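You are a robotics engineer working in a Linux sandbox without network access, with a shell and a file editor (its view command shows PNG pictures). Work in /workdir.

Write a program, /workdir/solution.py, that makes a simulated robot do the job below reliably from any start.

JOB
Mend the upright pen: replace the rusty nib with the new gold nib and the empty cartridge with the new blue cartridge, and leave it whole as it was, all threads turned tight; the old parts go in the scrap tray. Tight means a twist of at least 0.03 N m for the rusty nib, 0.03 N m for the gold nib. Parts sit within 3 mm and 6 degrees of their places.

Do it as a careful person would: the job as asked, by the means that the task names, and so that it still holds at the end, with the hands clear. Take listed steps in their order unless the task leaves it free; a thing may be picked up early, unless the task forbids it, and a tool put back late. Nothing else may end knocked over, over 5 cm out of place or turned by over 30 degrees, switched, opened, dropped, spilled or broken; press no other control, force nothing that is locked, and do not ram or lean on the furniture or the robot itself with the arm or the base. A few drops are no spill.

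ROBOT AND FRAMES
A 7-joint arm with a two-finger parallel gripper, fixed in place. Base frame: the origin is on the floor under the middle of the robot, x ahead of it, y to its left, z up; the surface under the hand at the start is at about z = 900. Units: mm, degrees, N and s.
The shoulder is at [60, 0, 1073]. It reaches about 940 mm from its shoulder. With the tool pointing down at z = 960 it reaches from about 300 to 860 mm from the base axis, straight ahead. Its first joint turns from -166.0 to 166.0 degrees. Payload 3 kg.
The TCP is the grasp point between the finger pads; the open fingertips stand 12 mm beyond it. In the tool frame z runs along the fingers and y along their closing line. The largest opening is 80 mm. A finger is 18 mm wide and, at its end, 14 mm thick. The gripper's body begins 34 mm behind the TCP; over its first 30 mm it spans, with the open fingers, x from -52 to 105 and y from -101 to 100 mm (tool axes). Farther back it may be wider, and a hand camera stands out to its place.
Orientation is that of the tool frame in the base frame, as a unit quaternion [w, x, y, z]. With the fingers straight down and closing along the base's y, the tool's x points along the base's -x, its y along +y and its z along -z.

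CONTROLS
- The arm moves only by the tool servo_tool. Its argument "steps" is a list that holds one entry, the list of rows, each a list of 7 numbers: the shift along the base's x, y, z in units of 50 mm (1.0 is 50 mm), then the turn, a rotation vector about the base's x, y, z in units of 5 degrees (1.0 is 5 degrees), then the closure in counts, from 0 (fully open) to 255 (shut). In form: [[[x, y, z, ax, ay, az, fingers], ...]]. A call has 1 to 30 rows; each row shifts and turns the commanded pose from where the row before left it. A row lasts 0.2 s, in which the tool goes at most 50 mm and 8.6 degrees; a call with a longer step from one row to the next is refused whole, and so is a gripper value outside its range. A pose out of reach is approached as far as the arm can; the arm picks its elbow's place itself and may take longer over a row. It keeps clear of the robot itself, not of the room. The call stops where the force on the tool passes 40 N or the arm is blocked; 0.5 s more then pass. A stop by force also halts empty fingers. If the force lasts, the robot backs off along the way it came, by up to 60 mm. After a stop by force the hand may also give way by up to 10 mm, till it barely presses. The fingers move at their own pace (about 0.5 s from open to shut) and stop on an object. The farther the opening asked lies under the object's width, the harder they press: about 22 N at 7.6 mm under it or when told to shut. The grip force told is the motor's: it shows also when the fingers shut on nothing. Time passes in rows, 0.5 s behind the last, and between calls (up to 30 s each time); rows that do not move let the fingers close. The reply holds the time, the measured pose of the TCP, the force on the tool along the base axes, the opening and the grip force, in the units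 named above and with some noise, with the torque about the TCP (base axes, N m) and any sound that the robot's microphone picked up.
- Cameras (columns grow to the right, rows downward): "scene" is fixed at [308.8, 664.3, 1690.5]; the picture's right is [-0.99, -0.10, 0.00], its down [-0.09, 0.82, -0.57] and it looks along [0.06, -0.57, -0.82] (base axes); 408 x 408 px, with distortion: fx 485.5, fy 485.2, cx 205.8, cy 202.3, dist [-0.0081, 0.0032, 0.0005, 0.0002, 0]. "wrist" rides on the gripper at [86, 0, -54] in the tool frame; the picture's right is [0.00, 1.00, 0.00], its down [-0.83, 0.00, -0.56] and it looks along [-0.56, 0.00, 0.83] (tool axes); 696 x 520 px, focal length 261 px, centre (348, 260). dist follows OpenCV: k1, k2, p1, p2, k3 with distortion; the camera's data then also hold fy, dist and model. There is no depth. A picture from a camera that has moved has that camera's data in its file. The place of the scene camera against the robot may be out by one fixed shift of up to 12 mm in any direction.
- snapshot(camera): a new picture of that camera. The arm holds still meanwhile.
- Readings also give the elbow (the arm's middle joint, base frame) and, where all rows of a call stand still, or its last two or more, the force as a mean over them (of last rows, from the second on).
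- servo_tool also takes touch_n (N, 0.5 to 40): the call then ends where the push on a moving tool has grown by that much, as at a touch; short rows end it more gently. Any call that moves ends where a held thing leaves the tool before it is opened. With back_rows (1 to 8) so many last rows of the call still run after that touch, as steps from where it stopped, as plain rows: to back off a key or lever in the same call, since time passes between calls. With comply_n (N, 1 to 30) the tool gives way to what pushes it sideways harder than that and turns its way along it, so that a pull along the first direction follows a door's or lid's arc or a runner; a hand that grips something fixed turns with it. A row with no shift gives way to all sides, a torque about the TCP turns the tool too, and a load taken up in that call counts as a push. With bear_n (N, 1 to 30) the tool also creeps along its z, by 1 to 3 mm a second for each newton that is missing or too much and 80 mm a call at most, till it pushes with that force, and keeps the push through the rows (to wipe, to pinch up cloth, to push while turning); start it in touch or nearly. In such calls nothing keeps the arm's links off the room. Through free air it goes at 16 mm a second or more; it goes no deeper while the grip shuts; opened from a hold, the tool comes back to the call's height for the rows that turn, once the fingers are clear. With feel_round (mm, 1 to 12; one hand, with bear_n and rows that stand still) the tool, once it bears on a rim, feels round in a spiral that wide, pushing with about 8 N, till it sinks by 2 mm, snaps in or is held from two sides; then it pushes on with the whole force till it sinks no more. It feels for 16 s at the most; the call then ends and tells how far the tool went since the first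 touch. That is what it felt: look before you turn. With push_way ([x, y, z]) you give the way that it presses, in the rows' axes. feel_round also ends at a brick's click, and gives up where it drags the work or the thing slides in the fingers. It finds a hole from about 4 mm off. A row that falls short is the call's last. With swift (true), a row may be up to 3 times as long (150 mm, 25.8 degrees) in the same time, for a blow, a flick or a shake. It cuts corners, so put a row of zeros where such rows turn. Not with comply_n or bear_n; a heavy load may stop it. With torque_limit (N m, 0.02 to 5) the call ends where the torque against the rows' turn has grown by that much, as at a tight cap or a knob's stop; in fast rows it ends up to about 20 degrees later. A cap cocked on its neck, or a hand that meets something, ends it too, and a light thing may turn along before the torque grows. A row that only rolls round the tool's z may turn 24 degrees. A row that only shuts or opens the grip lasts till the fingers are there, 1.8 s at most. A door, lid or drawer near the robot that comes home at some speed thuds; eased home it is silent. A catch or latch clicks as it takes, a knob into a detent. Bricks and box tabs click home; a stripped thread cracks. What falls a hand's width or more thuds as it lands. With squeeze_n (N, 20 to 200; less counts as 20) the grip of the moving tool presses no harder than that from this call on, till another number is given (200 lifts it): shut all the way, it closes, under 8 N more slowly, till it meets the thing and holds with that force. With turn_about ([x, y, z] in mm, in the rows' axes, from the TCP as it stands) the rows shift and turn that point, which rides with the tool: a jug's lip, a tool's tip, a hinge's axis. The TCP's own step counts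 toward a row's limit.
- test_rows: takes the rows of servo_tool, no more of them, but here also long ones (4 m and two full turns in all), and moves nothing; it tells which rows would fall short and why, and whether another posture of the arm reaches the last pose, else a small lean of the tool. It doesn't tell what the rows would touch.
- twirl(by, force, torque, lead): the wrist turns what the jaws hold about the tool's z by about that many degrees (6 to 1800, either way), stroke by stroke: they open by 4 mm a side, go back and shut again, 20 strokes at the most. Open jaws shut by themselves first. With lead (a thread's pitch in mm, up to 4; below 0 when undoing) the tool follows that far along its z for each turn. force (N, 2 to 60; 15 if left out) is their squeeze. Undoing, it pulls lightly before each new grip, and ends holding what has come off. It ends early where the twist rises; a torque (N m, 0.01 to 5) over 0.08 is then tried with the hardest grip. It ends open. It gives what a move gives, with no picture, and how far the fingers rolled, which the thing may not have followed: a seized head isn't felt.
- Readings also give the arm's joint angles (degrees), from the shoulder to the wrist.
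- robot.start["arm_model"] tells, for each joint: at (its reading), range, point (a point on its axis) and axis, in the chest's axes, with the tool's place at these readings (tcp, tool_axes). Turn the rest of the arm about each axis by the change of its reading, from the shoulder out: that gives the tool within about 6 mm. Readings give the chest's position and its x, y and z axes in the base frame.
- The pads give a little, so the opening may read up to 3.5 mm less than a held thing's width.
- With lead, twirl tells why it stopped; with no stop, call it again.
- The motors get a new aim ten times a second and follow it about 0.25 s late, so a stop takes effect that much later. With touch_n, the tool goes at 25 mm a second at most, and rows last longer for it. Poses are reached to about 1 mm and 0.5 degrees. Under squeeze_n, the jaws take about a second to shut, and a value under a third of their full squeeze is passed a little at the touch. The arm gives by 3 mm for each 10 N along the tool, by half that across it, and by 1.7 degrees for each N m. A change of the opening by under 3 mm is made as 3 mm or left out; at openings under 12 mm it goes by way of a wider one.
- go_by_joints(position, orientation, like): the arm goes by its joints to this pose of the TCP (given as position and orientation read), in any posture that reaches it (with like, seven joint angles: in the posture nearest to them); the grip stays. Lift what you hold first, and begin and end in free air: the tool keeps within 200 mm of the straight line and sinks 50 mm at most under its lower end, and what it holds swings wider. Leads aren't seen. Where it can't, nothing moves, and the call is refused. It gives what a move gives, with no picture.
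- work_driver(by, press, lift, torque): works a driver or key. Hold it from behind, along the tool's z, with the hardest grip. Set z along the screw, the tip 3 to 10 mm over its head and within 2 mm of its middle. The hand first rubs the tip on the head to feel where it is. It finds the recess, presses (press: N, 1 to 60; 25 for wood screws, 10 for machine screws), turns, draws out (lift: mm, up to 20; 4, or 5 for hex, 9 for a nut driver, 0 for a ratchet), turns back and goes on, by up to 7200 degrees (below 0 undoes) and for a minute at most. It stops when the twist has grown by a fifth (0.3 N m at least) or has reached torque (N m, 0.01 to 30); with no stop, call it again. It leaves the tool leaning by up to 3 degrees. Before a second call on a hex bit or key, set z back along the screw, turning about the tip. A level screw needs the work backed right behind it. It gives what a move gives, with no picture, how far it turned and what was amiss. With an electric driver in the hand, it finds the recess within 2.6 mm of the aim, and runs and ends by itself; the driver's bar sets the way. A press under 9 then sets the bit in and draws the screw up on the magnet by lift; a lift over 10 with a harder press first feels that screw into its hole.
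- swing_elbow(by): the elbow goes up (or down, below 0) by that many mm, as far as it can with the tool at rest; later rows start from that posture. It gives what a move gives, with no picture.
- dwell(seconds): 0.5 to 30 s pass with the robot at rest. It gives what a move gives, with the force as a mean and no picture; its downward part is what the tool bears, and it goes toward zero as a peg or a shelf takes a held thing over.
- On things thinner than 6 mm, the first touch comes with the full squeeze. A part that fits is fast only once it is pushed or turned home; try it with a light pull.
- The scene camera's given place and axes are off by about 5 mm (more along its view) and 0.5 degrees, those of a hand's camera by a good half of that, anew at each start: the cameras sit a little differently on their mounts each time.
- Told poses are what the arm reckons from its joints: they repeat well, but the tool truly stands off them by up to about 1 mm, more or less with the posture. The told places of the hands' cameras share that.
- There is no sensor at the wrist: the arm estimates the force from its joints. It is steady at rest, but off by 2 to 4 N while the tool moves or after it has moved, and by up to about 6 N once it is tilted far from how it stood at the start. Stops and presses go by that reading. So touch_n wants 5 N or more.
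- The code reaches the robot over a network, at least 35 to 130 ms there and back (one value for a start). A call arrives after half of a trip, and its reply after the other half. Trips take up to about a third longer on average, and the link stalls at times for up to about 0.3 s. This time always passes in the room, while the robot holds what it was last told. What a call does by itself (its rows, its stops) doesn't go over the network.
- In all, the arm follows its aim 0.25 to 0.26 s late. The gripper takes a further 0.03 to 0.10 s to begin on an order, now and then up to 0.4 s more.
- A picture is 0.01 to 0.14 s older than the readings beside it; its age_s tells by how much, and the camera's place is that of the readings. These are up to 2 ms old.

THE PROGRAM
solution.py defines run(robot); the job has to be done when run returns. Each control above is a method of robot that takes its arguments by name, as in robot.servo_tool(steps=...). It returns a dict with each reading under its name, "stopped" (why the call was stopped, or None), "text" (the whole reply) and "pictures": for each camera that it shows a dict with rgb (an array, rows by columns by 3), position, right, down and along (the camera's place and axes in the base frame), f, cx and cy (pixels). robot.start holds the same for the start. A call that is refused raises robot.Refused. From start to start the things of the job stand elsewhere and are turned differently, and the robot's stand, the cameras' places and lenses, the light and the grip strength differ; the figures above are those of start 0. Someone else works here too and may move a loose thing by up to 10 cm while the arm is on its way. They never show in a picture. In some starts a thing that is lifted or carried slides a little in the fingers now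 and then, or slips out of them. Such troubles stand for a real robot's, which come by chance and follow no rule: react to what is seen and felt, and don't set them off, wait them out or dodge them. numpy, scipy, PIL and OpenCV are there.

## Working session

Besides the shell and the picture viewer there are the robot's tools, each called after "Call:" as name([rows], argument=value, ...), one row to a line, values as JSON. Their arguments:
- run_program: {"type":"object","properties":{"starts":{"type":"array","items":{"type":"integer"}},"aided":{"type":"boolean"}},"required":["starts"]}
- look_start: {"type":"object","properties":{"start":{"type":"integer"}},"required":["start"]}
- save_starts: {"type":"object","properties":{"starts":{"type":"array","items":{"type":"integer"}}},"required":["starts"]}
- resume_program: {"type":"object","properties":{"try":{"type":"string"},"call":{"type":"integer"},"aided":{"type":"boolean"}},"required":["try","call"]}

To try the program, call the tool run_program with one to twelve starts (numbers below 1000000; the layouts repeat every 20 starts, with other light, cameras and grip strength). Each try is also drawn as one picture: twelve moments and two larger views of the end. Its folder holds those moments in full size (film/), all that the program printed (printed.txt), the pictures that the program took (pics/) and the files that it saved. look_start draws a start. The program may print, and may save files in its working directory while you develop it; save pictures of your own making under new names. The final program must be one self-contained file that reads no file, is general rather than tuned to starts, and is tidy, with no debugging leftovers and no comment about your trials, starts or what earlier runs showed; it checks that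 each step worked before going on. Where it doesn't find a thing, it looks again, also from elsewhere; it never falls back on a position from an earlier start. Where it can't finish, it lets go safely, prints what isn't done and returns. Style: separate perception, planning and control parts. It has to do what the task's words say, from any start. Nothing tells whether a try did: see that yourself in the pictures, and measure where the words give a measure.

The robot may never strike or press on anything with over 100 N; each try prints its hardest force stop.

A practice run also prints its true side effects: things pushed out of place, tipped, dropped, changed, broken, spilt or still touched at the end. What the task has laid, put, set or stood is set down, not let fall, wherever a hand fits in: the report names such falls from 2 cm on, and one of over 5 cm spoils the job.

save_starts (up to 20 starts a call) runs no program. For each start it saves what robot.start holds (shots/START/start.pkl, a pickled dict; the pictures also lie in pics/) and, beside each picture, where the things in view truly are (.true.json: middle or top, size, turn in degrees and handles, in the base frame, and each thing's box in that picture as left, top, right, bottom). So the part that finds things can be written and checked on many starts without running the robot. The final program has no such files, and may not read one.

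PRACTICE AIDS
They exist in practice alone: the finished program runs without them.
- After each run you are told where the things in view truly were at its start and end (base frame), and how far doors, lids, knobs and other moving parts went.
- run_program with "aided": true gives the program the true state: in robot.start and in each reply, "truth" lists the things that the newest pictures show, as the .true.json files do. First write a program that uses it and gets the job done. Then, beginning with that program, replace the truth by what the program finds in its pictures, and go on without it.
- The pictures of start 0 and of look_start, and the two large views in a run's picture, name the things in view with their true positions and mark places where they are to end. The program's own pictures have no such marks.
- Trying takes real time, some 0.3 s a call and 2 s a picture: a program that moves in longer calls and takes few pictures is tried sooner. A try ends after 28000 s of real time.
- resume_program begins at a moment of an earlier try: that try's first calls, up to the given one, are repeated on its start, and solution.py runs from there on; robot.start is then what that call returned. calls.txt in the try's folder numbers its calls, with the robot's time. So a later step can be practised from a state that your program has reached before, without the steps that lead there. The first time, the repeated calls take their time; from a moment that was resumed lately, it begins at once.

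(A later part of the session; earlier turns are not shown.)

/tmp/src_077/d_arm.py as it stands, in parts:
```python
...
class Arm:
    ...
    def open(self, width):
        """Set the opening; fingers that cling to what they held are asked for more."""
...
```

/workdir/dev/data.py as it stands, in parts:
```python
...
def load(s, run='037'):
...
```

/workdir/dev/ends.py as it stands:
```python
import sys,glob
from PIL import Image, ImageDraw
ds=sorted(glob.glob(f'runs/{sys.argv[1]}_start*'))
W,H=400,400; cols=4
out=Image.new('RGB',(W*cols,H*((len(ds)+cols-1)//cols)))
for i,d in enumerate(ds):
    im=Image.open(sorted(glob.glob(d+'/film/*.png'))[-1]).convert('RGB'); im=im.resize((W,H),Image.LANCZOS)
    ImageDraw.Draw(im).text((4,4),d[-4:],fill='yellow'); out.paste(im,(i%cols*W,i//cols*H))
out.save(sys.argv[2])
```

View /tmp/ends077.png

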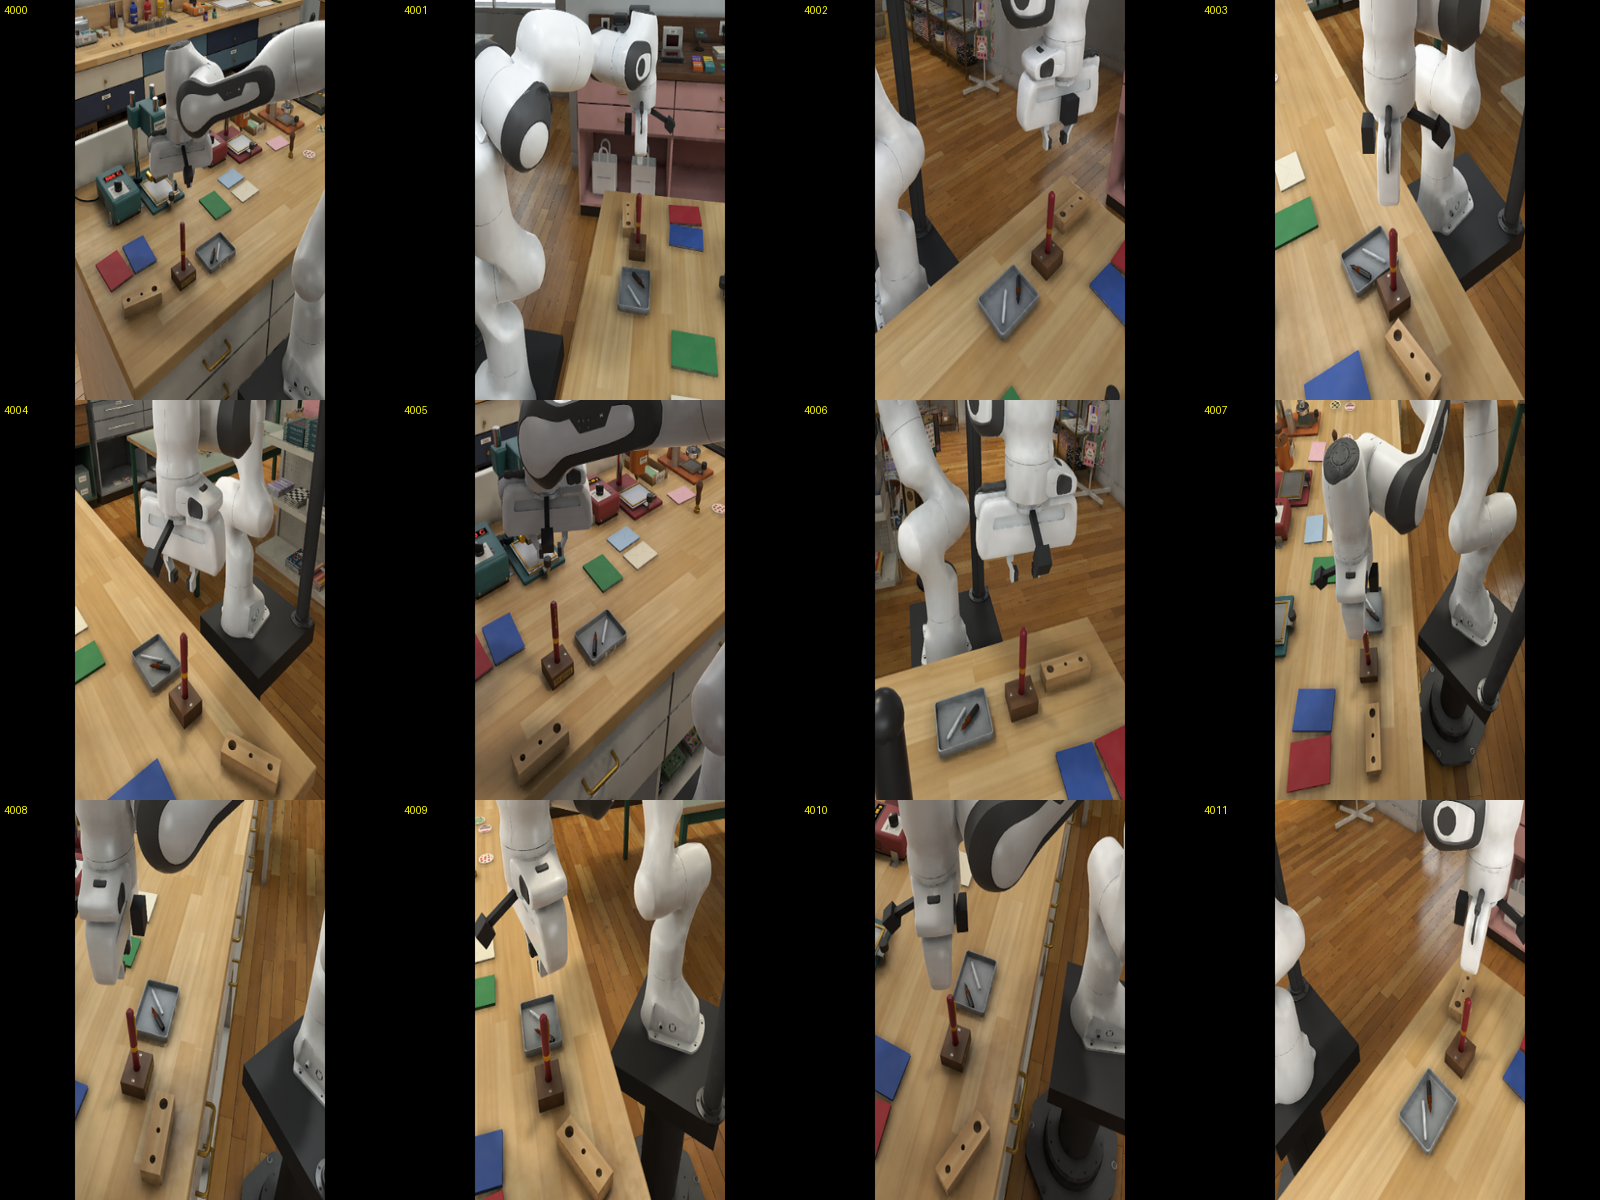

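Call:
run_program(starts=[4012,4013,4014,4015,4016,4017,4018,4019])

```text
start 4012: the program ran to its end; ended at 699 s after 368 calls; force stops 0; side effects: none; picture: runs/078_start4012/film.png
truly, at the start (base frame, mm): blue cartridge middle [113.0, 657.0, 941.0], turned -44.0 degrees; gold nib middle [80.0, 688.0, 957.0], turned -44.0 degrees; pen cap middle [148.0, 515.0, 1017.0], turned -45.0 degrees; scrap tray top [255.0, 410.0, 904.0], turned -45.0 degrees; hot foil press lever middle [580.0, 612.0, 1222.0], turned to -0.0 degrees (shut 0.0, open 65.0); blank jotter middle [484.0, 435.0, 903.0], turned -46.0 degrees; padded envelope middle [580.0, 304.0, 903.0], turned -43.0 degrees; scrap tray middle [255.0, 410.0, 909.0], turned -45.0 degrees; padded envelope middle [651.0, 375.0, 903.0], turned -42.0 degrees; hot foil press ram middle [513.0, 696.0, 1086.0], slid to -0.0 (shut 0.0, open 36.0); pen barrel middle [149.0, 516.0, 943.0], turned -45.0 degrees
truly, at the end (base frame, mm): pen cap middle [147.0, 515.0, 1017.0], turned -46.0 degrees; rusty nib middle [240.0, 441.0, 910.0], turned 87.0 degrees; empty cartridge middle [268.0, 397.0, 908.0], turned -90.0 degrees; scrap tray top [255.0, 410.0, 904.0], turned -45.0 degrees; pen barrel middle [148.0, 516.0, 943.0], turned -71.0 degrees; spares block middle [111.0, 657.0, 915.0], turned -45.0 degrees; scrap tray middle [255.0, 410.0, 909.0], turned -45.0 degrees; blank jotter middle [216.0, 704.0, 903.0], turned -49.0 degrees; blank jotter middle [141.0, 778.0, 903.0], turned -42.0 degrees; maker bench drawer one middle [185.0, 517.0, 750.0], slid to 0.0 (shut 0.0, open 331.0); hot foil press ram middle [513.0, 696.0, 1086.0], slid to -0.0 (shut 0.0, open 36.0); blank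 jotter middle [484.0, 435.0, 903.0], turned -46.0 degrees; hot foil press die middle [513.0, 696.0, 969.0], slid to -0.0 (shut 0.0, open 18.0); hot foil press lever middle [580.0, 612.0, 1222.0], turned to -0.0 degrees (shut 0.0, open 65.0)
truly, parts that move: hot foil press lever turns from 0 (shut) to 65 (open) degrees: -0 at the start, -0 to -0 on the way, -0 at the end; hot foil press ram slides from 0 (shut) to 36 (open) mm: -0 at the start, -0 to -0 on the way, -0 at the end; maker bench drawer one slides from 0 (shut) to 331 (open) mm: 0 at the start, 0 to 0 on the way, 0 at the end; hot foil press power switch turns from -45 (shut) to 45 (open) degrees: -45 at the start, -45 to -45 on the way, -45 at the end; hot foil press die slides from 0 (shut) to 18 (open) mm: -0 at the start, -0 to -0 on the way, -0 at the end; hot foil press table slides from 0 (shut) to 130 (open) mm: 0 at the start, 0 to 0 on the way, 0 at the end; maker bench drawer two slides from 0 (shut) to 331 (open) mm: 0 at the start, 0 to 0 on the way, 0 at the end
The pen is mended.

start 4013: the program ran to its end; ended at 630 s after 335 calls; force stops 0; side effects: none; picture: runs/078_start4013/film.png
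truly, at the start (base frame, mm): blue cartridge middle [271.0, 224.0, 941.0], turned -87.0 degrees; gold nib middle [268.0, 269.0, 957.0], turned -87.0 degrees; pen cap middle [369.0, 210.0, 1017.0], turned -90.0 degrees; scrap tray top [370.0, 60.0, 904.0], turned -90.0 degrees; hot foil press lever middle [743.0, -27.0, 1222.0], turned to -0.0 degrees (shut 0.0, open 65.0); pen barrel middle [370.0, 210.0, 943.0], turned -90.0 degrees; scrap tray middle [370.0, 60.0, 909.0], turned -90.0 degrees; hot foil press ram middle [755.0, 80.0, 1086.0], slid to -0.0 (shut 0.0, open 36.0); blank jotter middle [550.0, -85.0, 903.0], turned -91.0 degrees; spares block middle [271.0, 224.0, 915.0], turned -87.0 degrees; hot foil press die middle [755.0, 80.0, 969.0], slid to -0.0 (shut 0.0, open 18.0); blank jotter middle [550.0, 295.0, 903.0], turned -94.0 degrees
truly, at the end (base frame, mm): pen cap middle [368.0, 210.0, 1017.0], turned -96.0 degrees; rusty nib middle [369.0, 78.0, 910.0], turned -140.0 degrees; empty cartridge middle [373.0, 43.0, 908.0], turned -135.0 degrees; scrap tray top [370.0, 60.0, 904.0], turned -90.0 degrees; pen barrel middle [370.0, 210.0, 943.0], turned -115.0 degrees; spares block middle [270.0, 225.0, 915.0], turned -87.0 degrees; scrap tray middle [370.0, 60.0, 909.0], turned -90.0 degrees; blank jotter middle [550.0, 295.0, 903.0], turned -94.0 degrees; maker bench drawer one middle [397.0, 185.0, 750.0], slid to 0.0 (shut 0.0, open 331.0); hot foil press ram middle [755.0, 80.0, 1086.0], slid to -0.0 (shut 0.0, open 36.0); blank jotter middle [550.0, -85.0, 903.0], turned -91.0 degrees; hot foil press die middle [755.0, 80.0, 969.0], slid to -0.0 (shut 0.0, open 18.0)
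truly, parts that move: hot foil press lever turns from 0 (shut) to 65 (open) degrees: -0 at the start, -0 to -0 on the way, -0 at the end; hot foil press ram slides from 0 (shut) to 36 (open) mm: -0 at the start, -0 to -0 on the way, -0 at the end; hot foil press die slides from 0 (shut) to 18 (open) mm: -0 at the start, -0 to -0 on the way, -0 at the end; maker bench drawer one slides from 0 (shut) to 331 (open) mm: 0 at the start, 0 to 0 on the way, 0 at the end; hot foil press power switch turns from -45 (shut) to 45 (open) degrees: -45 at the start, -45 to -45 on the way, -45 at the end; hot foil press table slides from 0 (shut) to 130 (open) mm: 0 at the start, 0 to 0 on the way, 0 at the end; maker bench drawer two slides from 0 (shut) to 331 (open) mm: 0 at the start, 0 to 0 on the way, 0 at the end
The pen is mended.

start 4014: the program ran to its end; ended at 640 s after 352 calls; force stops 0; side effects: none; picture: runs/078_start4014/film.png
truly, at the start (base frame, mm): blue cartridge middle [106.0, 493.0, 941.0], turned -72.0 degrees; gold nib middle [91.0, 536.0, 957.0], turned -72.0 degrees; pen cap middle [218.0, 515.0, 1017.0], turned -45.0 degrees; scrap tray top [325.0, 410.0, 904.0], turned -45.0 degrees; scrap tray middle [325.0, 410.0, 909.0], turned -45.0 degrees; pen barrel middle [219.0, 516.0, 943.0], turned -45.0 degrees; blank jotter middle [555.0, 435.0, 903.0], turned -46.0 degrees; spares block middle [106.0, 493.0, 915.0], turned -72.0 degrees; padded envelope middle [651.0, 304.0, 903.0], turned -43.0 degrees
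truly, at the end (base frame, mm): pen cap middle [218.0, 516.0, 1017.0], turned -48.0 degrees; rusty nib middle [313.0, 416.0, 910.0], turned -93.0 degrees; empty cartridge middle [343.0, 399.0, 908.0], turned -98.0 degrees; scrap tray top [325.0, 410.0, 904.0], turned -45.0 degrees; pen barrel middle [219.0, 517.0, 943.0], turned -71.0 degrees; spares block middle [106.0, 493.0, 915.0], turned -71.0 degrees; scrap tray middle [325.0, 410.0, 909.0], turned -45.0 degrees; blank jotter middle [286.0, 704.0, 903.0], turned -49.0 degrees; maker bench drawer one middle [256.0, 517.0, 750.0], slid to 0.0 (shut 0.0, open 331.0); blank jotter middle [555.0, 435.0, 903.0], turned -46.0 degrees
truly, parts that move: maker bench drawer one slides from 0 (shut) to 331 (open) mm: 0 at the start, 0 to 0 on the way, 0 at the end; hot foil press power switch turns from -45 (shut) to 45 (open) degrees: -45 at the start, -45 to -45 on the way, -45 at the end; hot foil press die slides from 0 (shut) to 18 (open) mm: -0 at the start, -0 to -0 on the way, -0 at the end; hot foil press table slides from 0 (shut) to 130 (open) mm: 0 at the start, 0 to 0 on the way, 0 at the end; hot foil press ram slides from 0 (shut) to 36 (open) mm: -0 at the start, -0 to -0 on the way, -0 at the end; maker bench drawer two slides from 0 (shut) to 331 (open) mm: 0 at the start, 0 to 0 on the way, 0 at the end
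The pen is mended.

start 4015: the program ran to its end; ended at 671 s after 360 calls; force stops 0; side effects: none; picture: runs/078_start4015/film.png
truly, at the start (base frame, mm): blue cartridge middle [105.0, 603.0, 941.0], turned -73.0 degrees; gold nib middle [92.0, 646.0, 957.0], turned -73.0 degrees; pen cap middle [218.0, 445.0, 1017.0], turned -45.0 degrees; scrap tray top [325.0, 339.0, 904.0], turned -45.0 degrees; pen barrel middle [219.0, 445.0, 943.0], turned -45.0 degrees; scrap tray middle [325.0, 339.0, 909.0], turned -45.0 degrees; blank jotter middle [555.0, 364.0, 903.0], turned -46.0 degrees
truly, at the end (base frame, mm): pen cap middle [218.0, 444.0, 1017.0], turned -51.0 degrees; rusty nib middle [306.0, 354.0, 910.0], turned -73.0 degrees; empty cartridge middle [343.0, 329.0, 908.0], turned -94.0 degrees; scrap tray top [324.0, 340.0, 904.0], turned -45.0 degrees; pen barrel middle [219.0, 445.0, 943.0], turned -120.0 degrees; scrap tray middle [324.0, 340.0, 909.0], turned -45.0 degrees; spares block middle [107.0, 602.0, 915.0], turned -73.0 degrees; blank jotter middle [286.0, 633.0, 903.0], turned -49.0 degrees; blank jotter middle [212.0, 707.0, 903.0], turned -42.0 degrees; maker bench drawer one middle [256.0, 447.0, 750.0], slid to 0.0 (shut 0.0, open 331.0); blank jotter middle [555.0, 364.0, 903.0], turned -46.0 degrees
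truly, parts that move: maker bench drawer one slides from 0 (shut) to 331 (open) mm: 0 at the start, 0 to 0 on the way, 0 at the end; hot foil press power switch turns from -45 (shut) to 45 (open) degrees: -45 at the start, -45 to -45 on the way, -45 at the end; hot foil press die slides from 0 (shut) to 18 (open) mm: -0 at the start, -0 to -0 on the way, -0 at the end; hot foil press table slides from 0 (shut) to 130 (open) mm: 0 at the start, 0 to 0 on the way, 0 at the end; hot foil press ram slides from 0 (shut) to 36 (open) mm: -0 at the start, -0 to -0 on the way, -0 at the end
The pen is mended.

start 4016: the program ran to its end; ended at 601 s after 326 calls; force stops 0; side effects: none; picture: runs/078_start4016/film.png
truly, at the start (base frame, mm): blue cartridge middle [281.0, 330.0, 941.0], turned -77.0 degrees; gold nib middle [270.0, 374.0, 957.0], turned -77.0 degrees; pen cap middle [369.0, 310.0, 1017.0], turned -90.0 degrees; scrap tray top [370.0, 160.0, 904.0], turned -90.0 degrees; hot foil press lever middle [743.0, 73.0, 1222.0], turned to -0.0 degrees (shut 0.0, open 65.0); hot foil press ram middle [755.0, 180.0, 1086.0], slid to -0.0 (shut 0.0, open 36.0); pen barrel middle [370.0, 310.0, 943.0], turned -90.0 degrees; scrap tray middle [370.0, 160.0, 909.0], turned -90.0 degrees; hot foil press die middle [755.0, 180.0, 969.0], slid to -0.0 (shut 0.0, open 18.0); blank jotter middle [550.0, 15.0, 903.0], turned -91.0 degrees; blank jotter middle [550.0, 395.0, 903.0], turned -94.0 degrees; hot foil press table middle [748.0, 180.0, 921.0], slid to 0.0 (shut 0.0, open 130.0); spares block middle [281.0, 330.0, 915.0], turned -77.0 degrees; hot foil press power switch middle [770.0, 370.0, 986.0], turned to -45.0 degrees (shut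 -45.0, open 45.0); blank jotter middle [550.0, 500.0, 903.0], turned -87.0 degrees
truly, at the end (base frame, mm): pen cap middle [369.0, 310.0, 1017.0], turned -91.0 degrees; rusty nib middle [352.0, 153.0, 910.0], turned 51.0 degrees; empty cartridge middle [392.0, 160.0, 908.0], turned -141.0 degrees; scrap tray top [370.0, 160.0, 904.0], turned -90.0 degrees; pen barrel middle [370.0, 310.0, 943.0], turned -116.0 degrees; spares block middle [281.0, 330.0, 915.0], turned -77.0 degrees; scrap tray middle [370.0, 160.0, 909.0], turned -90.0 degrees; blank jotter middle [550.0, 395.0, 903.0], turned -94.0 degrees; blank jotter middle [550.0, 500.0, 903.0], turned -87.0 degrees; maker bench drawer one middle [397.0, 285.0, 750.0], slid to 0.0 (shut 0.0, open 331.0); hot foil press ram middle [755.0, 180.0, 1086.0], slid to -0.0 (shut 0.0, open 36.0); blank jotter middle [550.0, 15.0, 903.0], turned -91.0 degrees; hot foil press power switch middle [770.0, 370.0, 986.0], turned to -45.0 degrees (shut -45.0, open 45.0); hot foil press die middle [755.0, 180.0, 969.0], slid to -0.0 (shut 0.0, open 18.0)
truly, parts that move: hot foil press lever turns from 0 (shut) to 65 (open) degrees: -0 at the start, -0 to -0 on the way, -0 at the end; hot foil press ram slides from 0 (shut) to 36 (open) mm: -0 at the start, -0 to -0 on the way, -0 at the end; hot foil press die slides from 0 (shut) to 18 (open) mm: -0 at the start, -0 to -0 on the way, -0 at the end; hot foil press table slides from 0 (shut) to 130 (open) mm: 0 at the start, 0 to 0 on the way, 0 at the end; hot foil press power switch turns from -45 (shut) to 45 (open) degrees: -45 at the start, -45 to -45 on the way, -45 at the end; maker bench drawer one slides from 0 (shut) to 331 (open) mm: 0 at the start, 0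 to 0 on the way, 0 at the end; maker bench drawer two slides from 0 (shut) to 331 (open) mm: 0 at the start, 0 to 0 on the way, 0 at the end
The pen is mended.

start 4017: the program ran to its end; ended at 621 s after 333 calls; force stops 0; side effects: none; picture: runs/078_start4017/film.png
truly, at the start (base frame, mm): blue cartridge middle [350.0, 369.0, 941.0], turned -98.0 degrees; gold nib middle [356.0, 414.0, 957.0], turned -98.0 degrees; pen cap middle [419.0, 210.0, 1017.0], turned -90.0 degrees; scrap tray top [420.0, 60.0, 904.0], turned -90.0 degrees; spares block middle [350.0, 369.0, 915.0], turned -98.0 degrees
truly, at the end (base frame, mm): pen cap middle [419.0, 210.0, 1017.0], turned -97.0 degrees; rusty nib middle [408.0, 74.0, 910.0], turned 64.0 degrees; empty cartridge middle [423.0, 43.0, 908.0], turned -137.0 degrees; scrap tray top [420.0, 60.0, 904.0], turned -90.0 degrees; pen barrel middle [420.0, 210.0, 943.0], turned -153.0 degrees; scrap tray middle [420.0, 60.0, 909.0], turned -90.0 degrees; spares block middle [350.0, 369.0, 915.0], turned -98.0 degrees; blank jotter middle [600.0, 295.0, 903.0], turned -94.0 degrees; blank jotter middle [600.0, 400.0, 903.0], turned -87.0 degrees; hot foil press ram middle [805.0, 80.0, 1086.0], slid to -0.0 (shut 0.0, open 36.0); blank jotter middle [600.0, -85.0, 903.0], turned -91.0 degrees; hot foil press power switch middle [820.0, 270.0, 986.0], turned to -45.0 degrees (shut -45.0, open 45.0); hot foil press die middle [805.0, 80.0, 969.0], slid to -0.0 (shut 0.0, open 18.0)
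truly, parts that move: maker bench drawer one slides from 0 (shut) to 331 (open) mm: 0 at the start, 0 to 0 on the way, 0 at the end; hot foil press ram slides from 0 (shut) to 36 (open) mm: -0 at the start, -0 to -0 on the way, -0 at the end; hot foil press power switch turns from -45 (shut) to 45 (open) degrees: -45 at the start, -45 to -45 on the way, -45 at the end; hot foil press die slides from 0 (shut) to 18 (open) mm: -0 at the start, -0 to -0 on the way, -0 at the end; hot foil press table slides from 0 (shut) to 130 (open) mm: 0 at the start, 0 to 0 on the way, 0 at the end; maker bench drawer two slides from 0 (shut) to 331 (open) mm: 0 at the start, 0 to 0 on the way, 0 at the end
The pen is mended.

start 4018: the program ran to its end; ended at 627 s after 342 calls; force stops 0; side effects: none; picture: runs/078_start4018/film.png
truly, at the start (base frame, mm): blue cartridge middle [383.0, 484.0, 941.0], turned -86.0 degrees; gold nib middle [380.0, 529.0, 957.0], turned -86.0 degrees; pen cap middle [369.0, 310.0, 1017.0], turned -90.0 degrees; scrap tray top [370.0, 160.0, 904.0], turned -90.0 degrees; hot foil press lever middle [743.0, 73.0, 1222.0], turned to -0.0 degrees (shut 0.0, open 65.0); scrap tray middle [370.0, 160.0, 909.0], turned -90.0 degrees; blank jotter middle [550.0, 15.0, 903.0], turned -91.0 degrees; hot foil press ram middle [755.0, 180.0, 1086.0], slid to -0.0 (shut 0.0, open 36.0); pen barrel middle [370.0, 310.0, 943.0], turned -90.0 degrees; padded envelope middle [525.0, -145.0, 903.0], turned -88.0 degrees; hot foil press die middle [755.0, 180.0, 969.0], slid to -0.0 (shut 0.0, open 18.0); padded envelope middle [625.0, -145.0, 903.0], turned -87.0 degrees; hot foil press table middle [748.0, 180.0, 921.0],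 slid to 0.0 (shut 0.0, open 130.0)
truly, at the end (base frame, mm): pen cap middle [368.0, 310.0, 1017.0], turned -91.0 degrees; rusty nib middle [366.0, 176.0, 910.0], turned -137.0 degrees; empty cartridge middle [373.0, 143.0, 908.0], turned -137.0 degrees; scrap tray top [370.0, 160.0, 904.0], turned -90.0 degrees; pen barrel middle [370.0, 310.0, 943.0], turned -76.0 degrees; scrap tray middle [370.0, 160.0, 909.0], turned -90.0 degrees; spares block middle [383.0, 483.0, 915.0], turned -87.0 degrees; blank jotter middle [550.0, 395.0, 903.0], turned -94.0 degrees; blank jotter middle [550.0, 500.0, 903.0], turned -87.0 degrees; maker bench drawer one middle [397.0, 285.0, 750.0], slid to 0.0 (shut 0.0, open 331.0); hot foil press ram middle [755.0, 180.0, 1086.0], slid to -0.0 (shut 0.0, open 36.0); blank jotter middle [550.0, 15.0, 903.0], turned -91.0 degrees; hot foil press power switch middle [770.0, 370.0, 986.0], turned to -45.0 degrees (shut -45.0, open 45.0); hot foil press die middle [755.0, 180.0, 969.0], slid to -0.0 (shut 0.0, open 18.0)
truly, parts that move: hot foil press lever turns from 0 (shut) to 65 (open) degrees: -0 at the start, -0 to -0 on the way, -0 at the end; hot foil press ram slides from 0 (shut) to 36 (open) mm: -0 at the start, -0 to -0 on the way, -0 at the end; hot foil press die slides from 0 (shut) to 18 (open) mm: -0 at the start, -0 to -0 on the way, -0 at the end; hot foil press table slides from 0 (shut) to 130 (open) mm: 0 at the start, 0 to 0 on the way, 0 at the end; maker bench drawer one slides from 0 (shut) to 331 (open) mm: 0 at the start, 0 to 0 on the way, 0 at the end; hot foil press power switch turns from -45 (shut) to 45 (open) degrees: -45 at the start, -45 to -45 on the way, -45 at the end; maker bench drawer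 two slides from 0 (shut) to 331 (open) mm: 0 at the start, 0 to 0 on the way, 0 at the end
The pen is mended.

start 4019: the program ran to its end; ended at 619 s after 334 calls; force stops 0; side effects: none; picture: runs/078_start4019/film.png
truly, at the start (base frame, mm): blue cartridge middle [387.0, 485.0, 941.0], turned -93.0 degrees; gold nib middle [389.0, 530.0, 957.0], turned -93.0 degrees; pen cap middle [369.0, 310.0, 1017.0], turned -90.0 degrees; scrap tray top [370.0, 160.0, 904.0], turned -90.0 degrees; pen barrel middle [370.0, 310.0, 943.0], turned -90.0 degrees; spares block middle [387.0, 485.0, 915.0], turned -93.0 degrees; scrap tray middle [370.0, 160.0, 909.0], turned -90.0 degrees
truly, at the end (base frame, mm): pen cap middle [369.0, 310.0, 1017.0], turned -90.0 degrees; rusty nib middle [376.0, 189.0, 910.0], turned 31.0 degrees; empty cartridge middle [373.0, 145.0, 908.0], turned -137.0 degrees; scrap tray top [370.0, 161.0, 904.0], turned -90.0 degrees; pen barrel middle [370.0, 310.0, 943.0], turned -112.0 degrees; scrap tray middle [370.0, 161.0, 909.0], turned -90.0 degrees; spares block middle [387.0, 485.0, 915.0], turned -93.0 degrees; blank jotter middle [550.0, 395.0, 903.0], turned -94.0 degrees; blank jotter middle [550.0, 500.0, 903.0], turned -87.0 degrees; hot foil press ram middle [755.0, 180.0, 1086.0], slid to -0.0 (shut 0.0, open 36.0); blank jotter middle [550.0, 15.0, 903.0], turned -91.0 degrees; hot foil press die middle [755.0, 180.0, 969.0], slid to -0.0 (shut 0.0, open 18.0); hot foil press lever middle [743.0, 73.0, 1222.0], turned to -0.0 degrees (shut 0.0, open 65.0)
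truly, parts that move: maker bench drawer one slides from 0 (shut) to 331 (open) mm: 0 at the start, 0 to 0 on the way, 0 at the end; hot foil press ram slides from 0 (shut) to 36 (open) mm: -0 at the start, -0 to -0 on the way, -0 at the end; hot foil press die slides from 0 (shut) to 18 (open) mm: -0 at the start, -0 to -0 on the way, -0 at the end; hot foil press table slides from 0 (shut) to 130 (open) mm: 0 at the start, 0 to 0 on the way, 0 at the end; hot foil press power switch turns from -45 (shut) to 45 (open) degrees: -45 at the start, -45 to -45 on the way, -45 at the end; hot foil press lever turns from 0 (shut) to 65 (open) degrees: -0 at the start, -0 to -0 on the way, -0 at the end
The pen is mended.
```

```bash
cd /workdir && cmp solution.py runs/078_start4019/solution.py && echo same && python3 dev/ends.py 078 /tmp/ends078.png && ls runs/078_start4019/pics | tail -40 | tr '\n' ' ' && cat runs/078_start4019/pics/$(ls runs/078_start4019/pics | grep json | tail -1) | head -c 600; echo; grep -n twirl runs/07[78]_start*/calls.txt | cut -d/ -f2 | cut -d: -f1 | uniq -c
```

```text
same
233_wrist.json 233_wrist.png 235_wrist.json 235_wrist.png 237_wrist.json 237_wrist.png 240_wrist.json 240_wrist.png 248_wrist.json 248_wrist.png 251_wrist.json 251_wrist.png 326_wrist.json 326_wrist.png 328_wrist.json 328_wrist.png 330_wrist.json 330_wrist.png 332_wrist.json 332_wrist.png 334_wrist.json 334_wrist.png 337_wrist.json 337_wrist.png 339_wrist.json 339_wrist.png 341_wrist.json 341_wrist.png 343_wrist.json 343_wrist.png 345_wrist.json 345_wrist.png 353_wrist.json 353_wrist.png 355_wrist.json 355_wrist.png 376_wrist.json 376_wrist.png 378_wrist.json 378_wrist.png {"position": [287.7, 341.6, 1135.2], "right": [0.3533, 0.9355, -0.0075], "down": [0.776, -0.2885, 0.5608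], "along": [0.5225, -0.2039, -0.8279], "f": 260.7, "cx": 348.0, "cy": 260.0, "age_s": 0.032}
      3 077_start4000
      3 077_start4001
      4 077_start4002
      3 077_start4003
      3 077_start4004
      3 077_start4005
      3 077_start4006
      4 077_start4007
      4 077_start4008
      3 077_start4009
      4 077_start4010
      4 077_start4011
      3 078_start4012
      3 078_start4013
      3 078_start4014
      4 078_start4015
      3 078_start4016
      4 078_start4017
      3 078_start4018
      3 078_start4019
```

View /tmp/ends078.png

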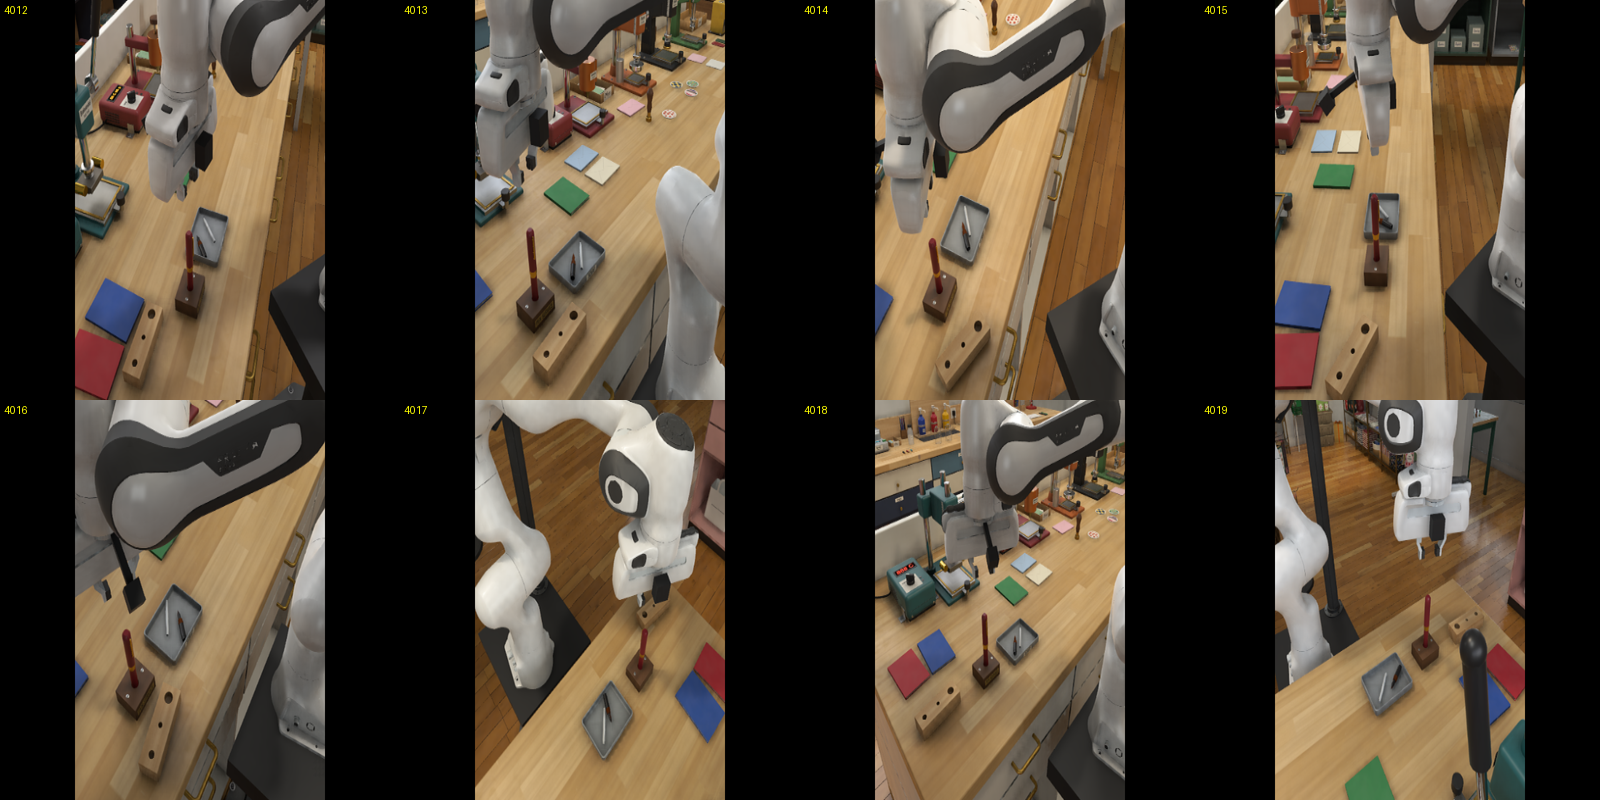

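```bash
cd /workdir && cat > dev/nibs.py <<'E'
import glob, json, numpy as np
from PIL import Image, ImageDraw
ds=sorted(glob.glob('runs/07[78]_start*'),key=lambda d:d[-4:])
W,H=150,300
out=Image.new('RGB',(W*10,H*2))
for i,d in enumerate(ds):
    js=sorted(glob.glob(d+'/pics/*_wrist.json'),key=lambda f:int(f.split('/')[-1].split('_')[0]))
    ns=[int(f.split('/')[-1].split('_')[0]) for f in js]
    calls=[l.split() for l in open(d+'/calls.txt') if l[0].isdigit()]
    last=max(k for k,c in enumerate(calls) if 'twirl' in c[-1])
    after=sum('snapshot' in c[-1] for c in calls[last:])
    f=js[-after+1]; c=json.load(open(f))
    im=Image.open(f.replace('.json','.png')).convert('RGB')
    im=im.crop((348-50,90,348+50,290)).resize((W,H),Image.LANCZOS)
    ImageDraw.Draw(im).text((4,4),d[-4:],fill='blue'); out.paste(im,(i%10*W,i//10*H))
out.save('/tmp/nibs.png')
E
python3 dev/nibs.py
```

```text
(no output)
```

View /tmp/nibs.png

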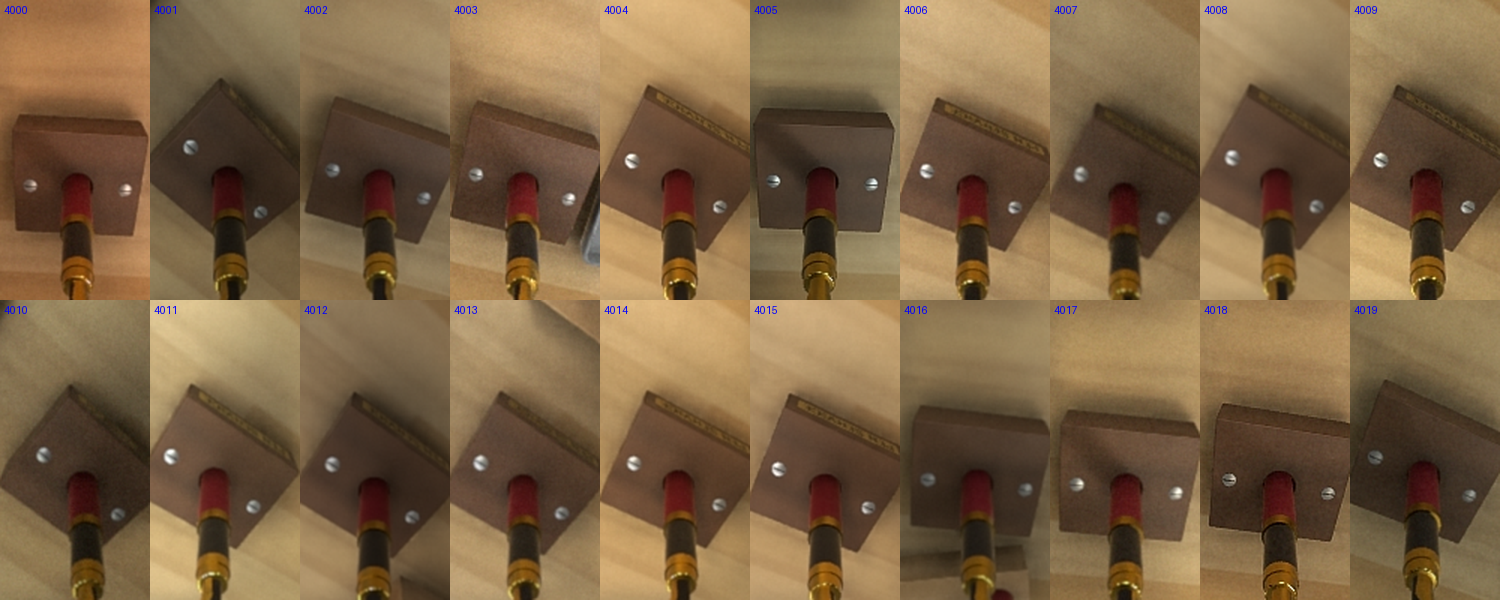

